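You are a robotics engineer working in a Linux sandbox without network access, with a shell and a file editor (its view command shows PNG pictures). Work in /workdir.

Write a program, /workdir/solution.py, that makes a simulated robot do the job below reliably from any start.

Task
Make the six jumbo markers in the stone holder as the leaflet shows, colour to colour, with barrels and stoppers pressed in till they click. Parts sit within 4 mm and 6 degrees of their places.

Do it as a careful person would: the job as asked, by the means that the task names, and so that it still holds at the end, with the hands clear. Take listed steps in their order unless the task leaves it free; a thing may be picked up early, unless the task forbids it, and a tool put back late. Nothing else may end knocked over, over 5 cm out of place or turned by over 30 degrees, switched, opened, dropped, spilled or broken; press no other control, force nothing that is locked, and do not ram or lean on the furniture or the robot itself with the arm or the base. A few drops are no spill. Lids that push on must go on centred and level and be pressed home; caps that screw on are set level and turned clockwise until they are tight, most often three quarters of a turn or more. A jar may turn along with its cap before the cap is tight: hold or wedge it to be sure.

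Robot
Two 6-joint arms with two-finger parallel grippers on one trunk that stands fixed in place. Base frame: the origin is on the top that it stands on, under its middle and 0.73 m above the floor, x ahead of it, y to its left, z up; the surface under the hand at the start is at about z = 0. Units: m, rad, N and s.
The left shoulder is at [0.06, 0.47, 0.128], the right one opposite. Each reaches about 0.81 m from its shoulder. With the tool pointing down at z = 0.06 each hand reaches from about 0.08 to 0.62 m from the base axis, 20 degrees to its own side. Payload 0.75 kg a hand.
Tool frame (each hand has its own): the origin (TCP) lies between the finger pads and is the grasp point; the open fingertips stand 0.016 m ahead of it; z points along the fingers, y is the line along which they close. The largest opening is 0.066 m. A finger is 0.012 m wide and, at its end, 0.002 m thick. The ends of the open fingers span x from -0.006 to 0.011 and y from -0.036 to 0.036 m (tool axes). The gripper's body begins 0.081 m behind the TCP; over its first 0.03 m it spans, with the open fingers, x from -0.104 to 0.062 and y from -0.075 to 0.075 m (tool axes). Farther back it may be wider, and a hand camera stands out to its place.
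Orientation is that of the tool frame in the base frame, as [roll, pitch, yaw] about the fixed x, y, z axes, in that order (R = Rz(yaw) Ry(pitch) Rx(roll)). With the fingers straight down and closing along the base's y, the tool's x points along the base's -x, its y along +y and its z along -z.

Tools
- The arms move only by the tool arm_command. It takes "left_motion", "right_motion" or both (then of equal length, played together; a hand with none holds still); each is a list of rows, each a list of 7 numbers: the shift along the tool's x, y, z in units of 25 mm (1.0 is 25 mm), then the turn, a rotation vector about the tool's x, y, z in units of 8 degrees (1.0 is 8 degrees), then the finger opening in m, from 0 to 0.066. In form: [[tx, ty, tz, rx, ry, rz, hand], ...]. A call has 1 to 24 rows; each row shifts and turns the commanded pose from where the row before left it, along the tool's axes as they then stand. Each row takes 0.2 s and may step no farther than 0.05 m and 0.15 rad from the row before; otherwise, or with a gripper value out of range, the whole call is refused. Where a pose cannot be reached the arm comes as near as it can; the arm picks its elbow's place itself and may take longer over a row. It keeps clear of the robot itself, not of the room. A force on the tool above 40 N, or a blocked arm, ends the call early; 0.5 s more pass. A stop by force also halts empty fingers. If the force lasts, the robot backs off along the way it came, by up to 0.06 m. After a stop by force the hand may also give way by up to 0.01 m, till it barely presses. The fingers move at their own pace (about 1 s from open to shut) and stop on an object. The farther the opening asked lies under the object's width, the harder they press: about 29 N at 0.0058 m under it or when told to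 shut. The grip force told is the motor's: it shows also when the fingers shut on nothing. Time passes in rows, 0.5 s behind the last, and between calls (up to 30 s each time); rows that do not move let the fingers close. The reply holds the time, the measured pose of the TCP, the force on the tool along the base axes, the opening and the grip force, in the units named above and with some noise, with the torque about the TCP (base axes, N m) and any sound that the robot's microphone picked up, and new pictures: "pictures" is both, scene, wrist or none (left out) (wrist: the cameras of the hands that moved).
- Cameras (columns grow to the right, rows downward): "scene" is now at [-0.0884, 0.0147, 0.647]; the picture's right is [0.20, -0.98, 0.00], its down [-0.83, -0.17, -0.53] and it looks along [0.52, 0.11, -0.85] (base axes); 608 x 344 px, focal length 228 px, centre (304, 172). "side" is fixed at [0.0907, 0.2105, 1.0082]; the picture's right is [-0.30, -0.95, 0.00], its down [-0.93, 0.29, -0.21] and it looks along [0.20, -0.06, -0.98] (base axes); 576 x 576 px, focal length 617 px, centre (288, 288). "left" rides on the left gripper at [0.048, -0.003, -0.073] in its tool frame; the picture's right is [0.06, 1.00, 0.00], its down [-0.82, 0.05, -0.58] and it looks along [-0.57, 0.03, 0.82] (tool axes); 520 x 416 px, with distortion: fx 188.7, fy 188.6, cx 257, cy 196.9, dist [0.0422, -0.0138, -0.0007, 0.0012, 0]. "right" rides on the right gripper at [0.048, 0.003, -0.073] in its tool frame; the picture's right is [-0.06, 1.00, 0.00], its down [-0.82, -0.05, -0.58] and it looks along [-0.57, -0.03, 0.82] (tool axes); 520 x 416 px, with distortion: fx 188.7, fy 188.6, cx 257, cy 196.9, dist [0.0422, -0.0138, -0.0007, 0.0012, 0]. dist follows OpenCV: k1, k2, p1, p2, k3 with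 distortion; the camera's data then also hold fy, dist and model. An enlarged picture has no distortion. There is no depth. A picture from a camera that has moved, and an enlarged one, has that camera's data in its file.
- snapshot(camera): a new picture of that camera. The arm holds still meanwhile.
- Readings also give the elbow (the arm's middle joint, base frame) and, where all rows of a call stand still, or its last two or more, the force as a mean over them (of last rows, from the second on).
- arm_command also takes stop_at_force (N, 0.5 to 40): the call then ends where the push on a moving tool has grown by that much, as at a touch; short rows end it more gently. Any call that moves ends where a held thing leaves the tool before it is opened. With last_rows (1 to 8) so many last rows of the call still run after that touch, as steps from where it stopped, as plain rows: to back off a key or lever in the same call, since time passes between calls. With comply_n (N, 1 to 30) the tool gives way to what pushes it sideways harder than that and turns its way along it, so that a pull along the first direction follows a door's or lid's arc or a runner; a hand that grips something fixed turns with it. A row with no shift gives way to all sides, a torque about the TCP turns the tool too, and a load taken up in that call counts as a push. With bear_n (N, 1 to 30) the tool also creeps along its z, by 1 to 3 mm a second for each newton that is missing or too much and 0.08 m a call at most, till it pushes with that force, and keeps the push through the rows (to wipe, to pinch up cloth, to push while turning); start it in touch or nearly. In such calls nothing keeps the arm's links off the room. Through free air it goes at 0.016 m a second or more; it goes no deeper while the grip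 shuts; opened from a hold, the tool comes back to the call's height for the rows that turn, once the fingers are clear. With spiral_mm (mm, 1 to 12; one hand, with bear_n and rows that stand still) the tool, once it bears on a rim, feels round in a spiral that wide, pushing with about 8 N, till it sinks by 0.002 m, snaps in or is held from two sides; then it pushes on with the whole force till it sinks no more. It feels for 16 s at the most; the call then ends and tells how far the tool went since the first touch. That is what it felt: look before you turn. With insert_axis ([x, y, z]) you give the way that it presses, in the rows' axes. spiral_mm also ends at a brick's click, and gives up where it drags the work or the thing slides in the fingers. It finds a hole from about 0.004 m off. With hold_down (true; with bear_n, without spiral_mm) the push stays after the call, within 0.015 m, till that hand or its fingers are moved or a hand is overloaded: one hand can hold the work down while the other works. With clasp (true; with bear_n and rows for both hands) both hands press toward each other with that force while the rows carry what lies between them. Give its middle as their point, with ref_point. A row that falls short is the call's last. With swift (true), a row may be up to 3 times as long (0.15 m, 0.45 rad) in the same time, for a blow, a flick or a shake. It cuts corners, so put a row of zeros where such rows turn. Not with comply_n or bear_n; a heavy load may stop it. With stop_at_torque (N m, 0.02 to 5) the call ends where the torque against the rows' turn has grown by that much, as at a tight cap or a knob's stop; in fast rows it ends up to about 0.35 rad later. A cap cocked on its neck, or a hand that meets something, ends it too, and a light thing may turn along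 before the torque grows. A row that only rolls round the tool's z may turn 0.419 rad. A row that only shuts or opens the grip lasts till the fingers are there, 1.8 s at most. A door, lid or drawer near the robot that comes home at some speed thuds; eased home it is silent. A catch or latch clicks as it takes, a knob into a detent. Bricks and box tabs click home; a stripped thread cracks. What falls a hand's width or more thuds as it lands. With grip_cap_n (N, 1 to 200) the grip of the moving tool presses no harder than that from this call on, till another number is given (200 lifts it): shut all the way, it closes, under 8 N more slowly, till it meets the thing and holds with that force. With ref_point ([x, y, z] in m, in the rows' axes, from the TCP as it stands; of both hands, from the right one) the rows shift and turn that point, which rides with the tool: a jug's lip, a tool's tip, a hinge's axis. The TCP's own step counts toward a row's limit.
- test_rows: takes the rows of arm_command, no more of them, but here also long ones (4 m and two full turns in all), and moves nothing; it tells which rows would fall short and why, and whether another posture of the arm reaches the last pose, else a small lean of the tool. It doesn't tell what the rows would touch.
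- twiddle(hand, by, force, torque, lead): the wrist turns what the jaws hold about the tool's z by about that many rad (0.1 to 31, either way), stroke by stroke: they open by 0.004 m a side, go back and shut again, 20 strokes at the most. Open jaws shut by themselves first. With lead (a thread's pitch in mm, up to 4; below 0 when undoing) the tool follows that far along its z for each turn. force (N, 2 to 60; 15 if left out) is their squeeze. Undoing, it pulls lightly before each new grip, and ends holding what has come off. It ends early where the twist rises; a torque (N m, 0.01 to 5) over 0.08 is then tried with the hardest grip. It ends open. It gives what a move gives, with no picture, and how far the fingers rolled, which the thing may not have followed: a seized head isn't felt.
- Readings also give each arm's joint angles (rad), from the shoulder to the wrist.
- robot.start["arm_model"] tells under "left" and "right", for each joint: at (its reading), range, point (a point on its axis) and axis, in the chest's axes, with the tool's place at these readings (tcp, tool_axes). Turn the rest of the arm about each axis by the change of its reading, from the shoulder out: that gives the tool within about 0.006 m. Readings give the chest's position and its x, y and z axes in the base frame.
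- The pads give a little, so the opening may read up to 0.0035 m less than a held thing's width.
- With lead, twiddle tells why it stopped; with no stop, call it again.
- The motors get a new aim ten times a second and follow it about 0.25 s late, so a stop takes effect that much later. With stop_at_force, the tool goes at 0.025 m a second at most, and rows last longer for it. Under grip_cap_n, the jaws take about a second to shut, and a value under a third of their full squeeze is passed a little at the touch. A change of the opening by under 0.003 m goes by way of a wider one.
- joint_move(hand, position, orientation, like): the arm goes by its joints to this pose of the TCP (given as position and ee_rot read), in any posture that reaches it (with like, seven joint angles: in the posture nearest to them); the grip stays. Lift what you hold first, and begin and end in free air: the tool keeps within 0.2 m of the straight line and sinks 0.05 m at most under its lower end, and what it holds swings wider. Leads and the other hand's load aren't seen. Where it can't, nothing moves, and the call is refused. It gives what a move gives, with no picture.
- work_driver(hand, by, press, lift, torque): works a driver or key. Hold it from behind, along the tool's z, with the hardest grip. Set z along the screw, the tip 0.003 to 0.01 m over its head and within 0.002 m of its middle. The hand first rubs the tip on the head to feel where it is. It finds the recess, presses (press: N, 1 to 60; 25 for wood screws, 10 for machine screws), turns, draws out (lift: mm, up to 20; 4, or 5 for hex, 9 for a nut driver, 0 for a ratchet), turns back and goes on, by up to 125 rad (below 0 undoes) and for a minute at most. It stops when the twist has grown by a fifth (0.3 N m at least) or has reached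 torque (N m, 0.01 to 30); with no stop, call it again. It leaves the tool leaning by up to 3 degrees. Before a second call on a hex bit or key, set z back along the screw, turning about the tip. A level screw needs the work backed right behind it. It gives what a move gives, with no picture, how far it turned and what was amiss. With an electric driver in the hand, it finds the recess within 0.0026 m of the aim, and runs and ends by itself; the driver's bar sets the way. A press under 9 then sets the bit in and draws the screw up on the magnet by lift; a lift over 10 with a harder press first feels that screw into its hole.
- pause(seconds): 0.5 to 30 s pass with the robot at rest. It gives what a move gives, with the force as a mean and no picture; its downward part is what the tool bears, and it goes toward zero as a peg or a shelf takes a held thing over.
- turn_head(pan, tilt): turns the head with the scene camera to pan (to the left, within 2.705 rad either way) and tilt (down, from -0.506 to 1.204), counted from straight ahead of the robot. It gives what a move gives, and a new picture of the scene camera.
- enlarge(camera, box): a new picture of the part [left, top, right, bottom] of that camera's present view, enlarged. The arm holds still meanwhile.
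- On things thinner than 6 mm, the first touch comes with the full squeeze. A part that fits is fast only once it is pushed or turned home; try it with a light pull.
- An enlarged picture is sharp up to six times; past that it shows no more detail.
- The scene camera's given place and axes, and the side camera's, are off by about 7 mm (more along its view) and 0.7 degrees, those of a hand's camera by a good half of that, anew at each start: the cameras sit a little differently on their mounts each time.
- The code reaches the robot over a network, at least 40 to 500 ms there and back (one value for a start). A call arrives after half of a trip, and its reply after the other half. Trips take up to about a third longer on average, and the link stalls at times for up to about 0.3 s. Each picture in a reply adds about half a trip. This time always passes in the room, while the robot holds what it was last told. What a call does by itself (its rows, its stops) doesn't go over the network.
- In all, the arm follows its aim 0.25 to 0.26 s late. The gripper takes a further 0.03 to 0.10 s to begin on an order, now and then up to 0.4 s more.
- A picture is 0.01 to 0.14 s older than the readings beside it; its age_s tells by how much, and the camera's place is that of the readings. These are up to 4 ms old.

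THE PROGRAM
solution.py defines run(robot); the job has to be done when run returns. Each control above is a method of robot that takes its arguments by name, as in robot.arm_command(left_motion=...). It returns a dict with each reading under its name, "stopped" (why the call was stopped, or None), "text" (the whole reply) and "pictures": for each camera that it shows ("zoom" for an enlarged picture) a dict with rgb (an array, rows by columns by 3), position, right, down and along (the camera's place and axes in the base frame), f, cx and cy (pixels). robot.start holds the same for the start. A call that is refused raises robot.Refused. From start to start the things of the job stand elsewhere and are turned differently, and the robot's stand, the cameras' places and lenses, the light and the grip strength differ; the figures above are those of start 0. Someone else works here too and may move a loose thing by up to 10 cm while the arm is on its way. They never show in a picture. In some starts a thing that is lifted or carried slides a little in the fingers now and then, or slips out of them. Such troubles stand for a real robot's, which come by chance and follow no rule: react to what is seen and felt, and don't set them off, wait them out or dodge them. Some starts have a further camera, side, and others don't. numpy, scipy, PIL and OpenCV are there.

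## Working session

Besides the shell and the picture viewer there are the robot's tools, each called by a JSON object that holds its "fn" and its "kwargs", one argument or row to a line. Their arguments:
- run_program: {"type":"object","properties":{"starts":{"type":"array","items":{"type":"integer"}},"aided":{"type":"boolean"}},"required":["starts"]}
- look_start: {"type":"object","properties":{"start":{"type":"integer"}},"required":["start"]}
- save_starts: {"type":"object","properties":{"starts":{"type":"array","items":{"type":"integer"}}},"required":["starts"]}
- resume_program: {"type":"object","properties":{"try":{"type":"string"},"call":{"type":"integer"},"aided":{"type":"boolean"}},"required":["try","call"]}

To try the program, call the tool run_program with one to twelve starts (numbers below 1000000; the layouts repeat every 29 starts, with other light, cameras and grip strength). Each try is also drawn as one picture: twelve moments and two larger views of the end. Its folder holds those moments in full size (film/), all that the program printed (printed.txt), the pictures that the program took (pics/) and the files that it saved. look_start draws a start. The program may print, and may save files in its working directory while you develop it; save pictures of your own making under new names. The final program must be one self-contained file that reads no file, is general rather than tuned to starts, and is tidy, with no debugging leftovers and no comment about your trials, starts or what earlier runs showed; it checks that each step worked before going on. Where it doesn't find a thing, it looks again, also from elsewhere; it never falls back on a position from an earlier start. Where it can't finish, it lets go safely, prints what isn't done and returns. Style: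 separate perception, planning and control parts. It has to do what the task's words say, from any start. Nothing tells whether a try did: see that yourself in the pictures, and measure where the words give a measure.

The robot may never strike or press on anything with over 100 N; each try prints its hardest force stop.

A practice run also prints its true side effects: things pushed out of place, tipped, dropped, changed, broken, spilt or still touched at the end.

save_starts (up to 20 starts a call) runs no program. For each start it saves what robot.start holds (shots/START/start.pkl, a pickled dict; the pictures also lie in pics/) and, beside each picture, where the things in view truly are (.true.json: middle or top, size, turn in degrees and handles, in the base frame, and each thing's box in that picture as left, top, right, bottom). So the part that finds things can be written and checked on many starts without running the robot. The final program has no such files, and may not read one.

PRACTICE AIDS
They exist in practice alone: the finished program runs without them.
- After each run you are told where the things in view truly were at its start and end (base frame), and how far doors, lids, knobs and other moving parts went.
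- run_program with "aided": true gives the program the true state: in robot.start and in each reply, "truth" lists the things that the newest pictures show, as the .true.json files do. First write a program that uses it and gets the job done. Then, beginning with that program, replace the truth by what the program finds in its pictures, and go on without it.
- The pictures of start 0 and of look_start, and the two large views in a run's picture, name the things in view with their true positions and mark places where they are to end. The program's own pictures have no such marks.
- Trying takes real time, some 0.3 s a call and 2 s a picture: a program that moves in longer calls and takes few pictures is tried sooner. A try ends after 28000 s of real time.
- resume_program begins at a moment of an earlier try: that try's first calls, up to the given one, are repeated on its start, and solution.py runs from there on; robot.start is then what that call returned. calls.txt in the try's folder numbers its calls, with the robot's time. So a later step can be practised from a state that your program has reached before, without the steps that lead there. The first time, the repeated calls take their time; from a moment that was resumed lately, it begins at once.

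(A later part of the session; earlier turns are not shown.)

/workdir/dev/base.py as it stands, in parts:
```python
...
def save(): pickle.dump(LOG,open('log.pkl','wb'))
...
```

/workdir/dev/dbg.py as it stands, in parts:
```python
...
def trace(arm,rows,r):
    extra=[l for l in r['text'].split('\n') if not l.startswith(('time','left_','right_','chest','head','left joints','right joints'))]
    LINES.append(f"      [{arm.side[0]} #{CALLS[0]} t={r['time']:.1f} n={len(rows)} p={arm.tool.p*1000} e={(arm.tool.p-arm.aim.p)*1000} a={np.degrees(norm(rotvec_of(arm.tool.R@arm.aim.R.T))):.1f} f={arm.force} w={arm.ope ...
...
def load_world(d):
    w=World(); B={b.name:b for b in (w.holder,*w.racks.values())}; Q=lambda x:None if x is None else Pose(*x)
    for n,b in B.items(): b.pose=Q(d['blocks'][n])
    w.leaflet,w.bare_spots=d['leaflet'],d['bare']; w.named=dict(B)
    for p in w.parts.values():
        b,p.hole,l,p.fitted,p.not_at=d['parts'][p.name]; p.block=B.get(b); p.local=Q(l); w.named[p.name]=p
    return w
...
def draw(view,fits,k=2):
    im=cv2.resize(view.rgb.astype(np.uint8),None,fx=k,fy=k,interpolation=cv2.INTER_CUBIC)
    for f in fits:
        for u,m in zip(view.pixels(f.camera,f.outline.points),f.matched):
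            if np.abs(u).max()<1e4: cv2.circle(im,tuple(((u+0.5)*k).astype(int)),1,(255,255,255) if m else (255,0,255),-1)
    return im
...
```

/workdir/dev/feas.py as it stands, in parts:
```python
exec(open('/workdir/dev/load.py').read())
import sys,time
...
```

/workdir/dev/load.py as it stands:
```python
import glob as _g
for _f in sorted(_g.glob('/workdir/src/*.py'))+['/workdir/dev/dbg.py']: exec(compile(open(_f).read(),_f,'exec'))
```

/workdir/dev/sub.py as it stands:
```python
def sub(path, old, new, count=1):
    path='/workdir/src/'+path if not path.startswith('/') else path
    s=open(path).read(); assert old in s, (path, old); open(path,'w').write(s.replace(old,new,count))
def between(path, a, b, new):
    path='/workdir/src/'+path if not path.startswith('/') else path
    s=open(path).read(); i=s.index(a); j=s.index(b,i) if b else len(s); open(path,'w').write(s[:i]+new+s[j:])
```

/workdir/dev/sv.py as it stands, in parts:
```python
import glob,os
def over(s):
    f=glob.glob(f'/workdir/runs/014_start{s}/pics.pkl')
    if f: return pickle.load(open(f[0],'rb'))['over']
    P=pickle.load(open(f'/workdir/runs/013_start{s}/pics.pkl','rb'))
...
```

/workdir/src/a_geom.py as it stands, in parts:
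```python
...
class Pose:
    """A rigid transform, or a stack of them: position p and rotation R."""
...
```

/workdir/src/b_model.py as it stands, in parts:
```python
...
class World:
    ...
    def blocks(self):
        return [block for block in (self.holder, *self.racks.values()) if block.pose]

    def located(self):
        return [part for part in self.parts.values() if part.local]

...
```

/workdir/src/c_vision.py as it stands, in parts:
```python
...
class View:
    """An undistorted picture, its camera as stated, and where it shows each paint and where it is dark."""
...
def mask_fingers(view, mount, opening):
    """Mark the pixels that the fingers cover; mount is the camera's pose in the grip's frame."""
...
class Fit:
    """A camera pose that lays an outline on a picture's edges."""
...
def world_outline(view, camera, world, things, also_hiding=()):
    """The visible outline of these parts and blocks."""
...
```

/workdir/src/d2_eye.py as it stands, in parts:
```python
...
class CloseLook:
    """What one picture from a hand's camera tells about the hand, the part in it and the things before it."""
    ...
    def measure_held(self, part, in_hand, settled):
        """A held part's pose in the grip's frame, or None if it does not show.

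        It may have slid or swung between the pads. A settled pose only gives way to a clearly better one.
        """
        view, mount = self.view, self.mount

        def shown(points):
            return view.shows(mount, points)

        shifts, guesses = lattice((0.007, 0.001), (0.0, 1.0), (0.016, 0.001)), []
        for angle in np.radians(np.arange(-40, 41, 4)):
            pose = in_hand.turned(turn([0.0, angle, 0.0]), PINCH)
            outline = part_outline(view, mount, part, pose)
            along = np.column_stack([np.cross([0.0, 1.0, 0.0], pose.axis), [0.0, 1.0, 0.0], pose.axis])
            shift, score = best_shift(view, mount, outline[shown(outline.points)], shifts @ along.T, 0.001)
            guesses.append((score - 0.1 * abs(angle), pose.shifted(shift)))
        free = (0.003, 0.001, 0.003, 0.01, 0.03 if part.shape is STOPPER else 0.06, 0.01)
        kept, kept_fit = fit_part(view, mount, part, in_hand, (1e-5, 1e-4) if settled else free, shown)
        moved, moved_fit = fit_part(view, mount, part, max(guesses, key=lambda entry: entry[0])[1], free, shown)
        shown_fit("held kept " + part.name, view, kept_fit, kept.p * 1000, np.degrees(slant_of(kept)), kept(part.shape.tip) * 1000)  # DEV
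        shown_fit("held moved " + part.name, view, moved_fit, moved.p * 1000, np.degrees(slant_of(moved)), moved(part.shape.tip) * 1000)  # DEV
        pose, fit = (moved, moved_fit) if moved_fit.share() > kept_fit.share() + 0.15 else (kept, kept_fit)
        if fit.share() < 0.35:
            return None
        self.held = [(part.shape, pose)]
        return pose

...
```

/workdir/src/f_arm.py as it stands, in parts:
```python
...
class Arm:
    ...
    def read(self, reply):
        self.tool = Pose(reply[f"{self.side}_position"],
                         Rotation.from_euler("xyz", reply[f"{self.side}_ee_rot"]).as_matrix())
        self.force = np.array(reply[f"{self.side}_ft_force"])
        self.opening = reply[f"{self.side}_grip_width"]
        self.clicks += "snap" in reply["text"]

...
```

{"fn": "run_program", "kwargs": {
  "starts": [0,1,2,3]
}}

```text
start 0: the program crashed; ended at 979 s after 942 calls; force stops 0; side effects: none; picture: runs/016_start0/film.png
truly, at the start (base frame, m): stone marker holder middle [0.286, 0.15, 0.02], turned -90.0 degrees; red ink core middle [0.362, -0.176, 0.047], turned -90.0 degrees; orange ink core middle [0.41, -0.176, 0.047], turned -90.0 degrees; yellow ink core middle [0.362, -0.08, 0.047], turned -90.0 degrees; green ink core middle [0.41, -0.128, 0.047], turned -90.0 degrees; blue ink core middle [0.362, -0.128, 0.047], turned -90.0 degrees; purple ink core middle [0.41, -0.08, 0.047], turned -90.0 degrees; red marker barrel middle [0.353, 0.429, 0.071], turned -70.0 degrees; red end stopper middle [0.277, -0.04, 0.011], turned -147.0 degrees; orange marker barrel middle [0.292, 0.458, 0.071], turned -70.0 degrees; orange end stopper middle [0.178, 0.013, 0.011], turned -59.0 degrees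; yellow marker barrel middle [0.369, 0.384, 0.071], turned -70.0 degrees; yellow end stopper middle [0.218, 0.039, 0.011], turned -107.0 degrees; green marker barrel middle [0.324, 0.367, 0.071], turned -70.0 degrees; green end stopper middle [0.358, 0.07, 0.011], turned -52.0 degrees; blue marker barrel middle [0.337, 0.474, 0.071], turned -70.0 degrees
truly, at the end (base frame, m): stone marker holder middle [0.286, 0.15, 0.02], turned -90.0 degrees; red ink core middle [0.286, 0.255, 0.087], turned -73.0 degrees; orange ink core middle [0.287, 0.213, 0.087], turned -74.0 degrees; yellow ink core middle [0.285, 0.172, 0.087], turned -80.0 degrees; green ink core middle [0.285, 0.128, 0.087], turned -111.0 degrees; blue ink core middle [0.287, 0.087, 0.087], turned -98.0 degrees; purple ink core middle [0.285, 0.044, 0.087], turned -42.0 degrees; red marker barrel middle [0.286, 0.255, 0.075], turned -131.0 degrees; red end stopper middle [0.286, 0.255, 0.142], turned -119.0 degrees; orange marker barrel middle [0.286, 0.213, 0.075], turned -141.0 degrees; orange end stopper middle [0.287, 0.213, 0.142], turned -58.0 degrees; yellow marker barrel middle [0.285, 0.172, 0.075], turned -135.0 degrees; yellow end stopper middle [0.285, 0.172, 0.142], turned -158.0 degrees; green marker barrel middle [0.286, 0.129, 0.075], turned -97.0 degrees; green end stopper middle [0.286, 0.128, 0.142], turned 8.0 degrees; blue marker barrel middle [0.286, 0.087, 0.075], turned -139.0 degrees
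the red stopper is not where it was; looking again
the purple stopper is not where it was; looking again
the purple stopper is not where it was; looking again
the purple stopper is not where it was; looking again
Not fitted: purple stopper
Traceback (most recent call last):
  File "solution.py", line 1602, in fit
    hand.take(part, move.grip)
    ~~~~~~~~~^^^^^^^^^^^^^^^^^
  File "solution.py", line 1434, in take
    self.refind(part, self.look(part.block, 0.04), 0.01)
    ~~~~~~~~~~~^^^^^^^^^^^^^^^^^^^^^^^^^^^^^^^^^^^^^^^^^
  File "solution.py", line 1415, in refind
    raise Trouble(f"the {part.name} is not where it was")
<run_path>.Trouble: the purple stopper is not where it was

During handling of the above exception, another exception occurred:

Traceback (most recent call last):
  File "solution.py", line 1627, in run
    job.work()
    ~~~~~~~~^^
  File "solution.py", line 1619, in work
    self.fit(part)
    ~~~~~~~~^^^^^^
  File "solution.py", line 1610, in fit
    dev_limit()  # DEV
    ~~~~~~~~~^^
  File "solution.py", line 1704, in dev_limit
    if TROUBLES[0]>=MAXT[0]: raise SystemError('dev limit')
                             ^^^^^^^^^^^^^^^^^^^^^^^^^^^^^^
SystemError: dev limit

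start 1: the program crashed; ended at 399 s after 302 calls; force stops 0; side effects: none; picture: runs/016_start1/film.png
truly, at the start (base frame, m): stone marker holder middle [0.313, 0.058, 0.02], turned -84.0 degrees; red ink core middle [0.347, -0.253, 0.047], turned -90.0 degrees; orange ink core middle [0.395, -0.253, 0.047], turned -90.0 degrees; yellow ink core middle [0.347, -0.157, 0.047], turned -90.0 degrees; green ink core middle [0.395, -0.205, 0.047], turned -90.0 degrees; blue ink core middle [0.347, -0.205, 0.047], turned -90.0 degrees; purple ink core middle [0.395, -0.157, 0.047], turned -90.0 degrees; red marker barrel middle [0.282, 0.298, 0.071], turned -93.0 degrees; red end stopper middle [0.211, -0.174, 0.011], turned 16.0 degrees; orange marker barrel middle [0.237, 0.349, 0.071], turned -93.0 degrees; orange end stopper middle [0.219, 0.095, 0.011], turned -173.0 degrees; yellow marker barrel middle [0.279, 0.25, 0.071], turned -93.0 degrees; yellow end stopper middle [0.402, -0.101, 0.011], turned -89.0 degrees; green marker barrel middle [0.231, 0.253, 0.071], turned -93.0 degrees; green end stopper middle [0.333, -0.299, 0.011], turned -158.0 degrees; blue marker barrel middle [0.285, 0.346, 0.071], turned -93.0 degrees
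truly, at the end (base frame, m): stone marker holder middle [0.313, 0.058, 0.02], turned -84.0 degrees; red ink core middle [0.347, -0.253, 0.047], turned -90.0 degrees; orange ink core middle [0.395, -0.253, 0.047], turned -90.0 degrees; yellow ink core middle [0.347, -0.157, 0.047], turned -90.0 degrees; green ink core middle [0.395, -0.205, 0.047], turned -90.0 degrees; blue ink core middle [0.347, -0.205, 0.047], turned -90.0 degrees; purple ink core middle [0.395, -0.157, 0.047], turned -90.0 degrees; red marker barrel middle [0.302, 0.162, 0.076], turned -146.0 degrees; red end stopper middle [0.211, -0.174, 0.011], turned 16.0 degrees; orange marker barrel middle [0.306, 0.12, 0.075], turned -156.0 degrees; orange end stopper middle [0.219, 0.095, 0.011], turned -173.0 degrees; yellow marker barrel middle [0.311, 0.078, 0.075], turned -128.0 degrees; yellow end stopper middle [0.402, -0.101, 0.011], turned -89.0 degrees; green marker barrel middle [0.316, 0.037, 0.075], turned 31.0 degrees; green end stopper middle [0.333, -0.299, 0.011], turned -158.0 degrees; blue marker barrel middle [0.284, 0.347, 0.071], turned -93.0 degrees
the barrel rack is not where it was; looking again
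the barrel rack is not where it was; looking again
the barrel rack is not where it was; looking again
the barrel rack is not where it was; looking again
Not fitted: blue barrel, purple barrel, red ink core, orange ink core, yellow ink core, green ink core, blue ink core, purple ink core, red stopper, orange stopper, yellow stopper, green stopper, blue stopper, purple stopper
Traceback (most recent call last):
  File "solution.py", line 1602, in fit
    hand.take(part, move.grip)
    ~~~~~~~~~^^^^^^^^^^^^^^^^^
  File "solution.py", line 1434, in take
    self.refind(part, self.look(part.block, 0.04), 0.01)
                      ~~~~~~~~~^^^^^^^^^^^^^^^^^^
  File "solution.py", line 1404, in look
    raise Trouble(f"the {block.name} is not where it was")
<run_path>.Trouble: the barrel rack is not where it was

During handling of the above exception, another exception occurred:

Traceback (most recent call last):
  File "solution.py", line 1627, in run
    job.work()
    ~~~~~~~~^^
  File "solution.py", line 1619, in work
    self.fit(part)
    ~~~~~~~~^^^^^^
  File "solution.py", line 1610, in fit
    dev_limit()  # DEV
    ~~~~~~~~~^^
  File "solution.py", line 1704, in dev_limit
    if TROUBLES[0]>=MAXT[0]: raise SystemError('dev limit')
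                             ^^^^^^^^^^^^^^^^^^^^^^^^^^^^^^
SystemError: dev limit

start 2: the program ran to its end; ended at 1048 s after 880 calls; force stops 0; side effects: none; picture: runs/016_start2/film.png
truly, at the start (base frame, m): stone marker holder middle [0.206, 0.063, 0.02], turned -77.0 degrees; red ink core middle [0.313, -0.298, 0.047], turned -91.0 degrees; orange ink core middle [0.361, -0.299, 0.047], turned -91.0 degrees; yellow ink core middle [0.314, -0.202, 0.047], turned -91.0 degrees; green ink core middle [0.362, -0.251, 0.047], turned -91.0 degrees; blue ink core middle [0.314, -0.25, 0.047], turned -91.0 degrees; purple ink core middle [0.362, -0.203, 0.047], turned -91.0 degrees; red marker barrel middle [0.248, 0.336, 0.071], turned -119.0 degrees; red end stopper middle [0.385, -0.044, 0.011], turned -111.0 degrees; orange marker barrel middle [0.229, 0.401, 0.071], turned -119.0 degrees; orange end stopper middle [0.331, -0.166, 0.011], turned -106.0 degrees; yellow marker barrel middle [0.225, 0.294, 0.071], turned -119.0 degrees; yellow end stopper middle [0.346, -0.022, 0.011], turned 18.0 degrees; green marker barrel middle [0.183, 0.317, 0.071], turned -119.0 degrees; green end stopper middle [0.478, -0.307, 0.011], turned 165.0 degrees; blue marker barrel middle [0.272, 0.378, 0.071], turned -119.0 degrees
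truly, at the end (base frame, m): stone marker holder middle [0.205, 0.059, 0.02], turned -78.0 degrees; red ink core middle [0.183, 0.162, 0.087], turned -55.0 degrees; orange ink core middle [0.193, 0.121, 0.087], turned -75.0 degrees; yellow ink core middle [0.201, 0.08, 0.087], turned -16.0 degrees; green ink core middle [0.209, 0.037, 0.09], turned -96.0 degrees; blue ink core middle [0.219, -0.002, 0.087], turned -56.0 degrees; purple ink core middle [0.227, -0.043, 0.087], turned -54.0 degrees; red marker barrel middle [0.183, 0.161, 0.075], turned -160.0 degrees; red end stopper middle [0.184, 0.162, 0.142], turned -145.0 degrees; orange marker barrel middle [0.192, 0.121, 0.075], turned -178.0 degrees; orange end stopper middle [0.192, 0.121, 0.142], turned 57.0 degrees; yellow marker barrel middle [0.201, 0.08, 0.075], turned -128.0 degrees; yellow end stopper middle [0.201, 0.08, 0.142], turned -4.0 degrees; green marker barrel middle [0.21, 0.037, 0.078], turned -112.0 degrees; green end stopper middle [0.209, 0.036, 0.145], turned -100.0 degrees; blue marker barrel middle [0.219, -0.003, 0.075], turned 164.0 degrees
the green stopper is not where it was; looking again
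All six markers are made.

start 3: the program crashed; ended at 1154 s after 834 calls; force stops 1, the hardest at 40 N; side effects: none; picture: runs/016_start3/film.png
truly, at the start (base frame, m): stone marker holder middle [0.23, 0.14, 0.02], turned 168.0 degrees; red ink core middle [0.27, -0.228, 0.047], turned -85.0 degrees; orange ink core middle [0.318, -0.224, 0.047], turned -85.0 degrees; yellow ink core middle [0.263, -0.132, 0.047], turned -85.0 degrees; green ink core middle [0.314, -0.176, 0.047], turned -85.0 degrees; blue ink core middle [0.267, -0.18, 0.047], turned -85.0 degrees; purple ink core middle [0.31, -0.128, 0.047], turned -85.0 degrees; red marker barrel middle [0.285, 0.355, 0.071], turned -56.0 degrees; red end stopper middle [0.342, -0.088, 0.011], turned -66.0 degrees; orange marker barrel middle [0.219, 0.368, 0.071], turned -56.0 degrees; orange end stopper middle [0.442, -0.192, 0.011], turned -147.0 degrees; yellow marker barrel middle [0.312, 0.315, 0.071], turned -56.0 degrees; yellow end stopper middle [0.368, 0.005, 0.011], turned 110.0 degrees; green marker barrel middle [0.272, 0.288, 0.071], turned -56.0 degrees; green end stopper middle [0.216, -0.03, 0.011], turned 18.0 degrees; blue marker barrel middle [0.259, 0.395, 0.071], turned -56.0 degrees
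truly, at the end (base frame, m): stone marker holder middle [0.23, 0.14, 0.02], turned 168.0 degrees; red ink core middle [0.332, 0.119, 0.087], turned -43.0 degrees; orange ink core middle [0.291, 0.128, 0.087], turned -104.0 degrees; yellow ink core middle [0.251, 0.137, 0.087], turned -73.0 degrees; green ink core middle [0.208, 0.143, 0.087], turned -91.0 degrees; blue ink core middle [0.168, 0.154, 0.087], turned -14.0 degrees; purple ink core middle [0.128, 0.159, 0.087], turned -85.0 degrees; red marker barrel middle [0.333, 0.119, 0.075], turned -52.0 degrees; red end stopper middle [0.332, 0.119, 0.142], turned 143.0 degrees; orange marker barrel middle [0.292, 0.128, 0.075], turned -80.0 degrees; orange end stopper middle [0.292, 0.128, 0.142], turned -45.0 degrees; yellow marker barrel middle [0.25, 0.136, 0.075], turned -42.0 degrees; yellow end stopper middle [0.25, 0.137, 0.142], turned 90.0 degrees; green marker barrel middle [0.209, 0.143, 0.075], turned -57.0 degrees; green end stopper middle [0.208, 0.142, 0.142], turned 56.0 degrees; blue marker barrel middle [0.169, 0.153, 0.075], turned -80.0 degrees
the left arm stopped: stopped in row 1 (left hand): the force on the tool passed its limit at 40 N (the readings are from after the stop); the commanded pose is now the measured one; looking again
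the red stopper is not where it was; looking again
the purple stopper is not where it was; looking again
the purple stopper is not where it was; looking again
Not fitted: purple stopper
Traceback (most recent call last):
  File "solution.py", line 1602, in fit
    hand.take(part, move.grip)
    ~~~~~~~~~^^^^^^^^^^^^^^^^^
  File "solution.py", line 1434, in take
    self.refind(part, self.look(part.block, 0.04), 0.01)
    ~~~~~~~~~~~^^^^^^^^^^^^^^^^^^^^^^^^^^^^^^^^^^^^^^^^^
  File "solution.py", line 1415, in refind
    raise Trouble(f"the {part.name} is not where it was")
<run_path>.Trouble: the purple stopper is not where it was

During handling of the above exception, another exception occurred:

Traceback (most recent call last):
  File "solution.py", line 1627, in run
    job.work()
    ~~~~~~~~^^
  File "solution.py", line 1619, in work
    self.fit(part)
    ~~~~~~~~^^^^^^
  File "solution.py", line 1610, in fit
    dev_limit()  # DEV
    ~~~~~~~~~^^
  File "solution.py", line 1704, in dev_limit
    if TROUBLES[0]>=MAXT[0]: raise SystemError('dev limit')
                             ^^^^^^^^^^^^^^^^^^^^^^^^^^^^^^
SystemError: dev limit
```

```bash
cd /workdir; for s in 0 1 2 3; do stat -c '%y %n' runs/016_start$s/pics/000_scene.png runs/016_start$s/trace.txt; ls runs/016_start$s/pics/*zoom.png | wc -l; done; for s in 0 1 2 3; do echo == $s; grep -n "TROUBLE\|REPLAN\|SEATED" runs/016_start$s/trace.txt | cut -c1-120; done; awk '/PUT green barrel/,/SEATED green barrel/' runs/016_start2/trace.txt | tail -36 | cut -c1-170
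```

```text
1970-01-01 00:00:00.000000000 +0000 runs/016_start0/pics/000_scene.png
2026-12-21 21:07:38.572706221 +0000 runs/016_start0/trace.txt
170
1970-01-01 00:00:00.000000000 +0000 runs/016_start1/pics/000_scene.png
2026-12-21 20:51:02.136489284 +0000 runs/016_start1/trace.txt
60
1970-01-01 00:00:00.000000000 +0000 runs/016_start2/pics/000_scene.png
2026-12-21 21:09:07.204532048 +0000 runs/016_start2/trace.txt
152
1970-01-01 00:00:00.000000000 +0000 runs/016_start3/pics/000_scene.png
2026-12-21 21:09:36.435623196 +0000 runs/016_start3/trace.txt
151
== 0
159:  SEATED red barrel [-105.14   -0.76  144.26] [0.02 0.02 1.  ]
245:  SEATED orange barrel [-62.65   0.33 142.86] [0.04 0.01 1.  ]
330:  SEATED yellow barrel [-19.54  -0.14 142.12] [0.05 0.01 1.  ]
418:  SEATED green barrel [ 23.47   0.81 139.89] [-0.01  0.01  1.  ]
507:  SEATED blue barrel [ 63.68   0.47 143.66] [0.04 0.02 1.  ]
595:  SEATED purple barrel [105.13  -0.62 145.25] [0.05 0.01 1.  ]
826:  SEATED red ink core [-103.84    1.07  140.79] [-0.  0.  1.]
988:  SEATED orange ink core [-61.11   1.43 139.79] [-0.  0.  1.]
1073:  SEATED yellow ink core [-21.52  -1.07 145.  ] [0.03 0.01 1.  ]
1164:  SEATED green ink core [ 21.95   1.34 137.64] [0.04 0.01 1.  ]
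1252:  SEATED blue ink core [ 61.21   1.67 139.73] [0.01 0.01 1.  ]
1336:  SEATED purple ink core [102.79   0.61 141.08] [0.01 0.   1.  ]
1418:TROUBLE the red stopper is not where it was
1633:  SEATED red stopper [-103.67    1.63  151.68] [0.03 0.02 1.  ]
1713:  SEATED orange stopper [-61.85   1.79 155.16] [0.03 0.02 1.  ]
1795:  SEATED yellow stopper [-21.75  -0.52 150.39] [0.06 0.02 1.  ]
1882:  SEATED green stopper [ 24.3    2.07 148.77] [-0.03  0.01  1.  ]
1985:REPLAN put
2034:  SEATED blue stopper [ 63.32   1.73 151.34] [-0.01  0.01  1.  ]
2046:TROUBLE the purple stopper is not where it was
2068:TROUBLE the purple stopper is not where it was
2089:TROUBLE the purple stopper is not where it was
== 1
189:  SEATED red barrel [-105.23   -0.47  142.44] [0.02 0.02 1.  ]
277:  SEATED orange barrel [-62.88  -1.44 143.09] [ 0.03 -0.02  1.  ]
366:  SEATED yellow barrel [-19.54  -1.1  141.75] [ 0.04 -0.    1.  ]
441:REPLAN put
497:REPLAN put
539:REPLAN put
596:  SEATED green barrel [ 21.34   0.01 142.07] [-0.02  0.02  1.  ]
609:TROUBLE the barrel rack is not where it was
704:TROUBLE the barrel rack is not where it was
799:TROUBLE the barrel rack is not where it was
894:TROUBLE the barrel rack is not where it was
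== 2
155:  SEATED red barrel [-105.26   -0.29  144.29] [0.04 0.01 1.  ]
241:  SEATED orange barrel [-61.97  -0.32 143.87] [ 0.05 -0.01  1.  ]
330:  SEATED yellow barrel [-19.59   1.02 141.31] [0.04 0.02 1.  ]
419:  SEATED green barrel [ 21.09  -0.28 139.69] [-0.05  0.    1.  ]
510:  SEATED blue barrel [ 62.93  -0.23 140.71] [ 0.03 -0.01  1.  ]
601:  SEATED purple barrel [104.13  -0.99 142.21] [ 0.02 -0.03  1.  ]
764:  SEATED red ink core [-105.05   -0.37  144.57] [0.03 0.01 1.  ]
834:REPLAN put
890:  SEATED orange ink core [-62.92   0.21 142.68] [0.   0.02 1.  ]
976:  SEATED yellow ink core [-19.84   1.05 140.9 ] [0.04 0.01 1.  ]
1063:  SEATED green ink core [ 22.4   -0.67 141.65] [ 0.03 -0.01  1.  ]
1149:  SEATED blue ink core [ 61.27   0.92 137.88] [ 0.01 -0.    1.  ]
1234:  SEATED purple ink core [104.81  -0.35 141.33] [-0.02  0.01  1.  ]
1399:  SEATED red stopper [-100.58    1.63  152.02] [-0.01  0.01  1.  ]
1525:  SEATED orange stopper [-60.9   -0.46 156.14] [0.01 0.01 1.  ]
1606:  SEATED yellow stopper [-18.72  -0.31 153.54] [0. 0. 1.]
1620:TROUBLE the green stopper is not where it was
1752:  SEATED green stopper [ 21.11   0.77 152.46] [-0.02  0.02  1.  ]
1840:  SEATED blue stopper [ 62.25   0.47 152.67] [ 0.01 -0.    1.  ]
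1924:  SEATED purple stopper [105.16  -0.13 152.88] [ 0.   -0.01  1.  ]
== 3
191:  SEATED red barrel [-103.99   -0.75  140.37] [-0.01  0.01  1.  ]
279:  SEATED orange barrel [-60.66  -0.67 141.13] [-0.02  0.03  1.  ]
366:  SEATED yellow barrel [-19.84  -0.79 142.17] [-0.04  0.03  1.  ]
451:  SEATED green barrel [ 22.44  -1.06 142.02] [-0.02  0.03  1.  ]
536:  SEATED blue barrel [ 63.18   1.26 140.95] [-0.03  0.04  1.  ]
621:  SEATED purple barrel [105.8    0.11 139.74] [-0.02  0.04  1.  ]
802:  SEATED red ink core [-103.39    0.57  142.2 ] [-0.    0.01  1.  ]
906:  SEATED orange ink core [-61.49  -2.87 141.49] [-0.  0.  1.]
997:  SEATED yellow ink core [-19.47  -1.4  141.4 ] [-0.01  0.02  1.  ]
1077:  SEATED green ink core [ 22.23  -2.86 139.43] [-0.01  0.05  1.  ]
1155:  SEATED blue ink core [ 64.14  -0.74 141.09] [-0.01  0.04  1.  ]
1245:  SEATED purple ink core [105.4    0.91 138.07] [ 0.02 -0.01  1.  ]
1364:TROUBLE the left arm stopped: stopped in row 1 (left hand): the force on the tool passed its limit at 40 N (the rea
1455:TROUBLE the red stopper is not where it was
1638:  SEATED red stopper [-104.16   -1.47  153.92] [0.02 0.04 1.  ]
1725:  SEATED orange stopper [-62.15  -2.6  153.57] [ 0.01 -0.01  1.  ]
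1806:  SEATED yellow stopper [-19.38  -3.15 151.  ] [-0.02  0.02  1.  ]
1901:  SEATED green stopper [ 21.28   2.46 152.18] [0.01 0.02 1.  ]
1987:  SEATED blue stopper [ 63.95  -3.89 148.98] [0.01 0.   1.  ]
2001:TROUBLE the purple stopper is not where it was
2022:TROUBLE the purple stopper is not where it was
    locate holder 197 0.83 [-0.26 -0.33  0.29] [0.08 0.07 0.23]
  offset left [-4.16  7.38  3.79] [ 2.04 -2.23 -1.18]
      [l #175 t=200.4 n=1 p=[212.7  41.4 167.4] e=[ 0.72 -0.18 -4.29] a=0.8 f=[ 2.4 -8.3  1.8] w=16.7]  
      [l #176 t=201.4 n=1 p=[213.2  40.9 167.7] e=[ 0.2   0.03 -1.99] a=0.6 f=[ 0.9 -3.6  0.2] w=16.7]  
      [l #177 t=202.3 n=1 p=[213.3  40.4 166.4] e=[ 0.04 -0.52 -1.29] a=0.4 f=[ 1.2 -4.9  1.3] w=16.7]  
      [l #178 t=203.2 n=1 p=[213.1  40.7 164.5] e=[-0.32 -1.33 -1.19] a=0.4 f=[ 0.8 -6.1  2.1] w=16.7]  
  lowered 0 [0.62 0.8  0.23]
  depth -1.3 push 0.1 tip [-0.62 -0.8   1.27] top [-1.58 -0.04  1.26]
      [l #179 t=204.2 n=1 p=[214.1  41.5 161.3] e=[ 0.37 -0.94 -1.39] a=0.4 f=[ 2.  -4.3  1.3] w=16.7]  
  depth 1.9 push -0.7 tip [ 0.63 -0.01 -1.93] top [-0.58  0.76 -1.94]
      [l #180 t=205.1 n=1 p=[214.1  41.3 159.2] e=[ 0.61 -1.1  -0.49] a=0.4 f=[ 1.2 -2.7  1.2] w=16.7]  
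  depth 4.0 push -0.8 tip [ 0.87 -0.59 -4.03] top [-0.59  0.57 -4.04]
      [l #181 t=206.1 n=1 p=[214.   42.1 155.3] e=[ 0.78 -0.46  0.61] a=0.3 f=[ 0.5 -4.6  2.7] w=16.7]  
  depth 7.9 push 0.7 tip [ 0.52  0.21 -7.93] top [-0.68  1.37 -7.94]
      [l #182 t=207.0 n=1 p=[213.7  42.  152.8] e=[ 0.46 -0.18  3.11] a=0.3 f=[ 0.7 -1.8  4.3] w=16.7]  
  depth 10.4 push 2.3 tip [  0.46  -0.27 -10.43] top [ -0.99   1.28 -10.44]
      [l #183 t=207.9 n=1 p=[214.2  41.2 150.3] e=[ 0.75 -0.65  5.61] a=0.5 f=[ 0.3 -1.4  5.5] w=16.7]  
  depth 12.9 push 3.5 tip [  1.2   -1.83 -12.92] top [ -0.5    0.51 -12.95]
      [l #184 t=208.8 n=1 p=[214.1  41.4 146.4] e=[ 0.62 -0.48  6.71] a=0.6 f=[-0.5  0.3  3.6] w=16.7]  
  depth 16.9 push 1.6 tip [  1.22  -1.76 -16.81] top [ -0.6    0.71 -16.85]
      [l #185 t=209.8 n=1 p=[214.   40.9 143.7] e=[ 0.33 -0.79  9.01] a=0.9 f=[-0.5 -0.5  8. ] w=16.7]  
  depth 19.6 push 6.0 tip [  1.36  -3.02 -19.5 ] top [ -0.71   0.24 -19.56]
      [l #186 t=210.7 n=1 p=[214.3  39.8 142.5] e=[ 0.41 -1.98 12.81] a=1.4 f=[-0.1 -1.8 12.9] w=16.7]  
  depth 20.8 push 10.9 tip [  1.89  -5.13 -20.68] top [ -0.42  -0.83 -20.77]
      [l #187 t=211.7 n=1 p=[214.2  40.  137.5] e=[ 0.26 -2.48 12.81] a=1.7 f=[ 0.7 -1.3 10.4] w=16.7]  
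  depth 25.8 push 8.4 tip [  2.03  -5.69 -25.65] top [ -0.52  -0.61 -25.78]
      [l #188 t=212.6 n=1 p=[214.   40.2 132.9] e=[-0.04 -2.91 13.21] a=1.7 f=[ 0.  -1.1 10. ] w=16.7]  heard: snap
  depth 30.4 push 8.0 tip [  1.83  -5.49 -30.25] top [ -0.72  -0.41 -30.38]
      [l #189 t=213.5 n=1 p=[213.7  41.1 132.9] e=[-0.3  0.9  2. ] a=0.5 f=[-2.1  4.6 -3.1] w=16.7]  
      [l #190 t=214.7 n=1 p=[213.3  41.2 132.8] e=[-0.7  1.   1.9] a=0.5 f=[0.2 0.6 0. ] w=33.8]  
      [l #191 t=215.8 n=2 p=[213.7  41.5 171.5] e=[ -0.3    1.3  -12.37] a=1.1 f=[-0.1 -1.4 -3.6] w=33.8]  
  LOOK #192 left span 0.012
    locate holder 252 0.86 [ 0.45 -0.27  0.55] [0.11 0.12 0.  ]
  offset left [-3.86  7.24  4.22] [ 2.16 -2.12 -1.19]
    measure green barrel 114 0.85 [-0.25 -0.16 -1.31] [-0.01  0.05  1.  ]
  SEATED green barrel [ 21.09  -0.28 139.69] [-0.05  0.    1.  ]
```

```bash
cd /workdir; cat > dev/rp.py <<'EOF'
exec(open('/workdir/dev/load.py').read())
import json,sys,os
def pic(run,call):
    f=f'/workdir/runs/{run}/pics/{call:03d}_zoom'; j=json.load(open(f+'.json')); j['rgb']=np.array(Image.open(f+'.png').convert('RGB')); return j
_D={}
def dumps(run):
    if run not in _D: _D[run]=pickle.load(open(f'/workdir/runs/{run}/dumps.pkl','rb'))
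    return _D[run]
def dump(run,call): return next(d for d in dumps(run) if d['call']==call)
def overlay(rgb,fits,k=2):
    im=cv2.resize(rgb,None,fx=k,fy=k,interpolation=cv2.INTER_CUBIC)
    for _,name,px,m in fits:
        if name.startswith('held moved') and not os.environ.get('MOVED'): continue
        for u,ok in zip(px,m):
            if np.abs(u).max()<1e4: cv2.circle(im,tuple(((u+0.5)*k).astype(int)),1,(255,255,255) if ok else (255,0,255),-1)
    return im
def relook(run,call):
    d=dump(run,call); w=load_world(d['world']); v=View(pic(run,call)); m=Pose(*d['mount']); mask_fingers(v,m,d['opening'])
    DUMPS.append(dict(fits=[])); return d,w,CloseLook(w,v,m,Pose(*d['grip']))
def resurvey(run,call):
    d=dump(run,call); t=[pic(run,call-3+i) for i in range(4)]
    v=View(dict(t[0],rgb=np.vstack([np.hstack([t[0]['rgb'],t[1]['rgb']]),np.hstack([t[2]['rgb'],t[3]['rgb']])])))
    return d,load_world(d['world']),v
def sheet(ims,cols,out,scale=1.0):
    h=max(i.shape[0] for i,_ in ims); w=max(i.shape[1] for i,_ in ims); rows=(len(ims)+cols-1)//cols
    S=np.zeros((rows*h,cols*w,3),np.uint8)
    for n,(i,t) in enumerate(ims):
        i=i.copy(); cv2.putText(i,t,(5,int(18/scale)),0,0.55/scale,(255,255,0),max(1,int(1/scale))); S[n//cols*h:n//cols*h+i.shape[0],n%cols*w:n%cols*w+i.shape[1]]=i
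    Image.fromarray(cv2.resize(S,None,fx=scale,fy=scale,interpolation=cv2.INTER_AREA)).save(out)
def world_overlay(v,w,k=1.0):
    cam=v.stated; o=world_outline(v,cam,w,w.blocks()+w.located()); return draw(v,[Fit(cam,o,np.ones(len(o),bool))],k)
EOF
cat > dev/see.py <<'EOF'
exec(open('/workdir/dev/rp.py').read())
# usage: see.py cols scale run:call ...
ims=[]
for a in sys.argv[3:]:
    run,call=a.split(':'); call=int(call); d=dump(run,call)
    if d['kind']=='look': ims.append((overlay(pic(run,call)['rgb'],[f for f in d['fits'] if f[0]==call]),a))
    else:
        d,w,v=resurvey(run,call); nxt=dumps(run)[dumps(run).index(d)+1:]
        ims.append((world_overlay(v,load_world(nxt[0]['world']) if nxt else w),a))
sheet(ims,int(sys.argv[1]),'/tmp/see.png',float(sys.argv[2]))
EOF
cat > dev/tr.sh <<'EOF'
#!/bin/bash
# tr.sh run pattern before after
grep -v '   loose' /workdir/runs/$1/trace.txt | grep -B${3:-10} -A${4:-0} -m${5:-9} "$2" | sed 's/np.float64//g' | cut -c1-175
EOF
chmod +x dev/tr.sh; dev/tr.sh 016_start0 TROUBLE 5 0 2; dev/tr.sh 016_start1 TROUBLE 4 0 1;  dev/tr.sh 016_start2 TROUBLE 5; dev/tr.sh 016_start3 TROUBLE 14 0 3; grep -n SURVEY runs/016_start*/trace.txt | tr '\n' ' '
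```

```text
      [l #640 t=650.6 n=6 p=[282.  -45.3 108.5] e=[ 2.08 -1.53  4.13] a=0.6 f=[ 1.3 -2.   2.5] w=34.0]  
  LOOK #641 left span 0.04
    locate core rack 59 1.0 [ 3.86 -1.65 -2.82] [-0.82  0.33 -0.4 ]
  offset left [  5.32 -10.21   3.38] [ 0.13 -1.39 -0.75]
  found red stopper 0.57 [(0.57), (0.39), (0.32), (0.32), (0.29)]
TROUBLE the red stopper is not where it was
--
      [l #920 t=923.4 n=9 p=[ 184.8 -102.8  186.1] e=[-2.    1.78 -0.46] a=0.7 f=[-1.9  9.3 -2.5] w=33.8]  
      [l #921 t=924.7 n=4 p=[ 186.7 -104.7   91.3] e=[-0.1  -0.12  5.78] a=0.7 f=[-0.3 -0.8  2.2] w=33.8]  
  LOOK #922 left span 0.04
    locate core rack 48 1.0 [ 1.83 -3.08 -0.8 ] [-1.55 -0.23 -1.13]
  found purple stopper 0.52 [(0.52), (0.48), (0.47), (0.44), (0.12)]
TROUBLE the purple stopper is not where it was
      [l #270 t=346.0 n=1 p=[281.  345.3 204.8] e=[-2.29  1.19  1.48] a=0.5 f=[ 1.8 -1.5  3.5] w=33.8]  
      [l #271 t=347.0 n=1 p=[282.1 344.9 189.2] e=[-1.19  0.79  4.71] a=0.9 f=[-0.2 -0.4  2.1] w=33.8]  
  LOOK #272 left span 0.012
    locate barrel rack 105 0.31 [-4.37  0.91  3.73] [ 0.16 -0.63  0.27]
TROUBLE the barrel rack is not where it was
      [r #718 t=851.7 n=13 p=[ 472.  -308.4  252.6] e=[-3.29 -2.61 -2.3 ] a=0.7 f=[-4.3 -3.5 -3.2] w=34.4]  
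      [r #719 t=853.7 n=6 p=[ 476.8 -304.8   83.8] e=[1.51 0.99 2.53] a=0.8 f=[-0.7 -0.4  2.3] w=34.4]  
  LOOK #720 right span 0.04
    locate holder 0 0.0 [0. 0. 0.] [0. 0. 0.]
  found green stopper 0.56 [(0.56), (0.53), (0.46), (0.42), (0.25)]
TROUBLE the green stopper is not where it was
    measure red stopper 62 0.79 [-0.41  0.27  1.17] [-0.02  0.02  1.  ]
      [l #573 t=755.2 n=1 p=[342.9 -85.8  57. ] e=[ 2.09 -1.02  7.72] a=0.4 f=[ 0.6 -0.3  2.9] w=33.7]  
      [l #574 t=756.2 n=1 p=[342.6 -85.3  49. ] e=[ 2.92 -1.07  7.9 ] a=0.5 f=[ 0.9 -0.9  2.4] w=33.7]  
      [l #575 t=757.2 n=1 p=[341.5 -84.8  44.8] e=[ 2.31 -0.64  7.49] a=0.4 f=[ 1.4 -0.9  2.2] w=33.7]  
      [l #576 t=758.3 n=1 p=[341.6 -84.9  42.6] e=[ 2.34 -0.54  7.29] a=0.4 f=[ 0.9 -0.5  2.5] w=33.7]  
  lowered 0 [ 0.03 -0.3  -0.48]
  LOOK #577 left span 0.006
    locate core rack 0 0.0 [5.5 0.  2. ] [0. 0. 0.]
    measure red stopper 69 0.82 [-0.58 -0.56  1.76] [-0.02  0.01  1.  ]
      [l #578 t=760.0 n=1 p=[341.6 -85.7  36.2] e=[ 2.83 -0.56  7.34] a=0.4 f=[0.1 0.  2.5] w=33.7]  
      [l #579 t=761.0 n=1 p=[341.6 -86.3  33.3] e=[ 3.1  -1.13  7.37] a=0.5 f=[ 0.8 -2.   2.7] w=33.7]  
      [l #580 t=762.0 n=1 p=[340.2 -86.   30.5] e=[ 1.97 -1.12  6.57] a=0.4 f=[ 0.4 -1.2  2.2] w=33.7]  
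  lowered 0 [0.86 0.24 0.37]
      [l #581 t=763.4 n=1 p=[338.2 -88.5  33.3] e=[-0.03 -3.62  9.37] a=1.0 f=[ 1.8 -2.   3. ] w=19.0] stopped in row 1 (left hand): the force on the tool passed its limit at 
TROUBLE the left arm stopped: stopped in row 1 (left hand): the force on the tool passed its limit at 40 N (the readings are from after the stop); the commanded pose is now th
--
      [l #583 t=770.6 n=19 p=[322.7 468.2 264. ] e=[-0.75  1.62 -0.99] a=1.2 f=[2.8 0.  2.8] w=17.7]  stops so far: 1, the hardest at 40 N
SURVEY #588
  found red stopper 0.0 [(0.0), (0.0), (0.0), (0.0), (0.0)]
  found orange stopper 1.03 [(1.03), (0.84), (0.81), (0.75), (0.56), (0.56), (0.5), (0.44)]
  found yellow stopper 1.06 [(1.06), (0.75), (0.72), (0.66), (0.66)]
  found green stopper 1.12 [(1.12), (0.76), (0.56), (0.5), (0.44)]
  found blue stopper 0.96 [(0.96), (0.63), (0.55), (0.5), (0.5), (0.0), (0.0), (0.0)]
  found purple stopper 1.06 [(1.06), (0.88), (0.81), (0.8), (0.58)]
TAKE red stopper left 0.5 [ 0.35 -0.09  0.02] [-0.02  0.01  1.  ]
      [l #589 t=788.6 n=18 p=[326.5 -60.4 265. ] e=[-1.45  1.62  1.05] a=0.2 f=[-5.1  9.2 -5.2] w=33.6]  heard: thud stops so far: 1, the hardest at 40 N
      [l #590 t=790.7 n=6 p=[340.6 -81.7  97.6] e=[ 2.66 -0.38  6.66] a=0.8 f=[ 0.7 -1.3  2. ] w=33.6]  stops so far: 1, the hardest at 40 N
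  LOOK #591 left span 0.04
    locate core rack 16 0.7 [3.02 8.78 7.05] [-0.83  0.7   0.11]
  found red stopper 0.0 []
TROUBLE the red stopper is not where it was
--
      [r #818 t=1114.0 n=1 p=[164.6 151.5 191.3] e=[ -0.2   -0.4  -10.06] a=1.3 f=[-0.5 -5.5 -1.9] w=33.4]  stops so far: 1, the hardest at 40 N
  LOOK #819 right span 0.012
    locate holder 265 0.42 [-1.35 -1.07 -1.53] [ 0.21 -0.77  0.22]
  offset right [ 8.52 -3.01 -4.42] [2.23 1.28 0.81]
    measure blue stopper 48 1.0 [ 0.49  1.51 -2.61] [-0.01 -0.    1.  ]
  SEATED blue stopper [ 63.95  -3.89 148.98] [0.01 0.   1.  ]
TAKE purple stopper left 0.2 [ 0.43 -0.    0.02] [-0.  0.  1.]
      [r #820 t=1116.8 n=3 p=[165.3 150.4 269.8] e=[ 0.81 -0.34 -0.19] a=0.4 f=[ -1.9 -12.4  -5.8] w=33.4]  stops so far: 1, the hardest at 40 N
      [r #821 t=1122.0 n=22 p=[ 321.7 -467.6  271.4] e=[ 0.3  -0.65  1.67] a=0.8 f=[ 3.4 -0.8  3.5] w=33.4]  stops so far: 1, the hardest at 40 N
      [l #822 t=1126.0 n=15 p=[397.3  31.9 262.5] e=[0.74 3.33 1.59] a=0.3 f=[-5.   6.2 -3.4] w=33.6]  stops so far: 1, the hardest at 40 N
      [l #823 t=1127.6 n=4 p=[399.2  29.8 159.7] e=[2.64 1.23 2.28] a=0.2 f=[ 2.6 -3.6  2. ] w=33.6]  stops so far: 1, the hardest at 40 N
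  LOOK #824 left span 0.04
    locate holder 0 0.0 [0. 0. 0.] [0. 0. 0.]
  found purple stopper 0.53 [(0.53), (0.48), (0.38), (0.37), (0.3)]
TROUBLE the purple stopper is not where it was
runs/016_start0/trace.txt:7:SURVEY #11 runs/016_start0/trace.txt:598:SURVEY #287 runs/016_start0/trace.txt:1339:SURVEY #638 runs/016_start0/trace.txt:1421:SURVEY #648 runs/016_start0/trace.txt:2049:SURVEY #929 runs/016_start0/trace.txt:2071:SURVEY #939 runs/016_start1/trace.txt:7:SURVEY #11 runs/016_start1/trace.txt:612:SURVEY #279 runs/016_start1/trace.txt:707:SURVEY #289 runs/016_start1/trace.txt:802:SURVEY #299 runs/016_start2/trace.txt:7:SURVEY #11 runs/016_start2/trace.txt:604:SURVEY #293 runs/016_start2/trace.txt:1237:SURVEY #580 runs/016_start2/trace.txt:1623:SURVEY #727 runs/016_start2/trace.txt:1927:SURVEY #880 runs/016_start3/trace.txt:7:SURVEY #11 runs/016_start3/trace.txt:624:SURVEY #286 runs/016_start3/trace.txt:1248:SURVEY #566 runs/016_start3/trace.txt:1367:SURVEY #588 runs/016_start3/trace.txt:1458:SURVEY #598 runs/016_start3/trace.txt:2004:SURVEY #831 
```

```bash
cd /workdir; python3 dev/see.py 3 0.6 016_start0:641 016_start0:922 016_start1:272 016_start2:720 016_start3:577 016_start3:824 016_start3:819 016_start2:192 016_start1:269 2>&1 | tail -3; grep "LOOK" runs/016_start1/trace.txt | tail -12 | tr '\n' ' '
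```

```text
                                              ~~~^^^^^^^^^^
  File "<string>", line 4, in pic
FileNotFoundError: [Errno 2] No such file or directory: '/workdir/runs/016_start1/pics/272_zoom.json'
  LOOK #220 left span 0.04   LOOK #224 left span 0.012   LOOK #228 left span 0.004   LOOK #242 left span 0.04   LOOK #246 left span 0.012   LOOK #249 left span 0.004   LOOK #265 left span 0.012   LOOK #269 left span 0.04   LOOK #272 left span 0.012   LOOK #282 left span 0.04   LOOK #292 left span 0.04   LOOK #302 left span 0.04 
```

View /tmp/see.png

```text
The path /tmp/see.png does not exist. Please provide a valid path.
```

```bash
cd /workdir; ls runs/016_start1/pics | grep json | tr '\n' ' '; echo; grep -n "enlarge\|turn_head" runs/016_start1/calls.txt | cut -c1-60 | tail -22; tail -3 runs/016_start1/calls.txt | cut -c1-200
```

```text
000_left.json 000_right.json 000_scene.json 000_side.json 004_zoom.json 007_zoom.json 008_scene.json 009_zoom.json 010_zoom.json 011_zoom.json 012_zoom.json 016_zoom.json 019_zoom.json 026_zoom.json 039_zoom.json 042_zoom.json 048_zoom.json 066_zoom.json 070_zoom.json 073_zoom.json 079_zoom.json 090_zoom.json 094_zoom.json 101_zoom.json 120_zoom.json 124_zoom.json 128_zoom.json 133_zoom.json 144_zoom.json 147_zoom.json 154_zoom.json 173_zoom.json 176_zoom.json 179_zoom.json 185_zoom.json 195_zoom.json 198_zoom.json 204_zoom.json 220_zoom.json 223_zoom.json 229_zoom.json 252_zoom.json 256_zoom.json 260_zoom.json 276_zoom.json 280_zoom.json 283_zoom.json 300_zoom.json 305_zoom.json 308_zoom.json 311_scene.json 312_zoom.json 313_zoom.json 314_zoom.json 315_zoom.json 318_zoom.json 321_scene.json 322_zoom.json 323_zoom.json 324_zoom.json 325_zoom.json 328_zoom.json 331_scene.json 332_zoom.json 333_zoom.json 334_zoom.json 335_zoom.json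 338_zoom.json 
249:249 315.8 s enlarge
265:265 334.2 s enlarge
269:269 344.4 s enlarge
272:272 347.3 s enlarge
275:275 352.9 s turn_head
276:276 353.4 s enlarge
277:277 353.8 s enlarge
278:278 354.3 s enlarge
279:279 354.7 s enlarge
282:282 364.5 s enlarge
285:285 369.8 s turn_head
286:286 370.4 s enlarge
287:287 370.8 s enlarge
288:288 371.3 s enlarge
289:289 371.7 s enlarge
292:292 382.1 s enlarge
295:295 387.4 s turn_head
296:296 387.9 s enlarge
297:297 388.3 s enlarge
298:298 388.7 s enlarge
299:299 389.2 s enlarge
302:302 398.9 s enlarge
300 397.4 s arm_command
301 398.6 s arm_command
302 398.9 s enlarge
```

```bash
cd /workdir; python3 - <<'EOF'
exec(open('/workdir/dev/sub.py').read())
sub('/workdir/dev/rp.py','''    f=f'/workdir/runs/{run}/pics/{call:03d}_zoom'; j''','''    import glob
    calls=[int(l.split()[0]) for l in open(f'/workdir/runs/{run}/calls.txt') if l.strip().endswith('enlarge')]
    files=sorted(glob.glob(f'/workdir/runs/{run}/pics/*_zoom.json'),key=lambda f:int(os.path.basename(f).split('_')[0]))
    f=files[calls.index(call)+len(files)-len(calls)][:-5]; j''')
EOF
python3 dev/see.py 3 0.6 016_start0:641 016_start0:922 016_start1:272 016_start2:720 016_start3:577 016_start3:824 016_start3:819 016_start2:192 016_start1:269 2>&1 | tail -3
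```

```text
(no output)
```

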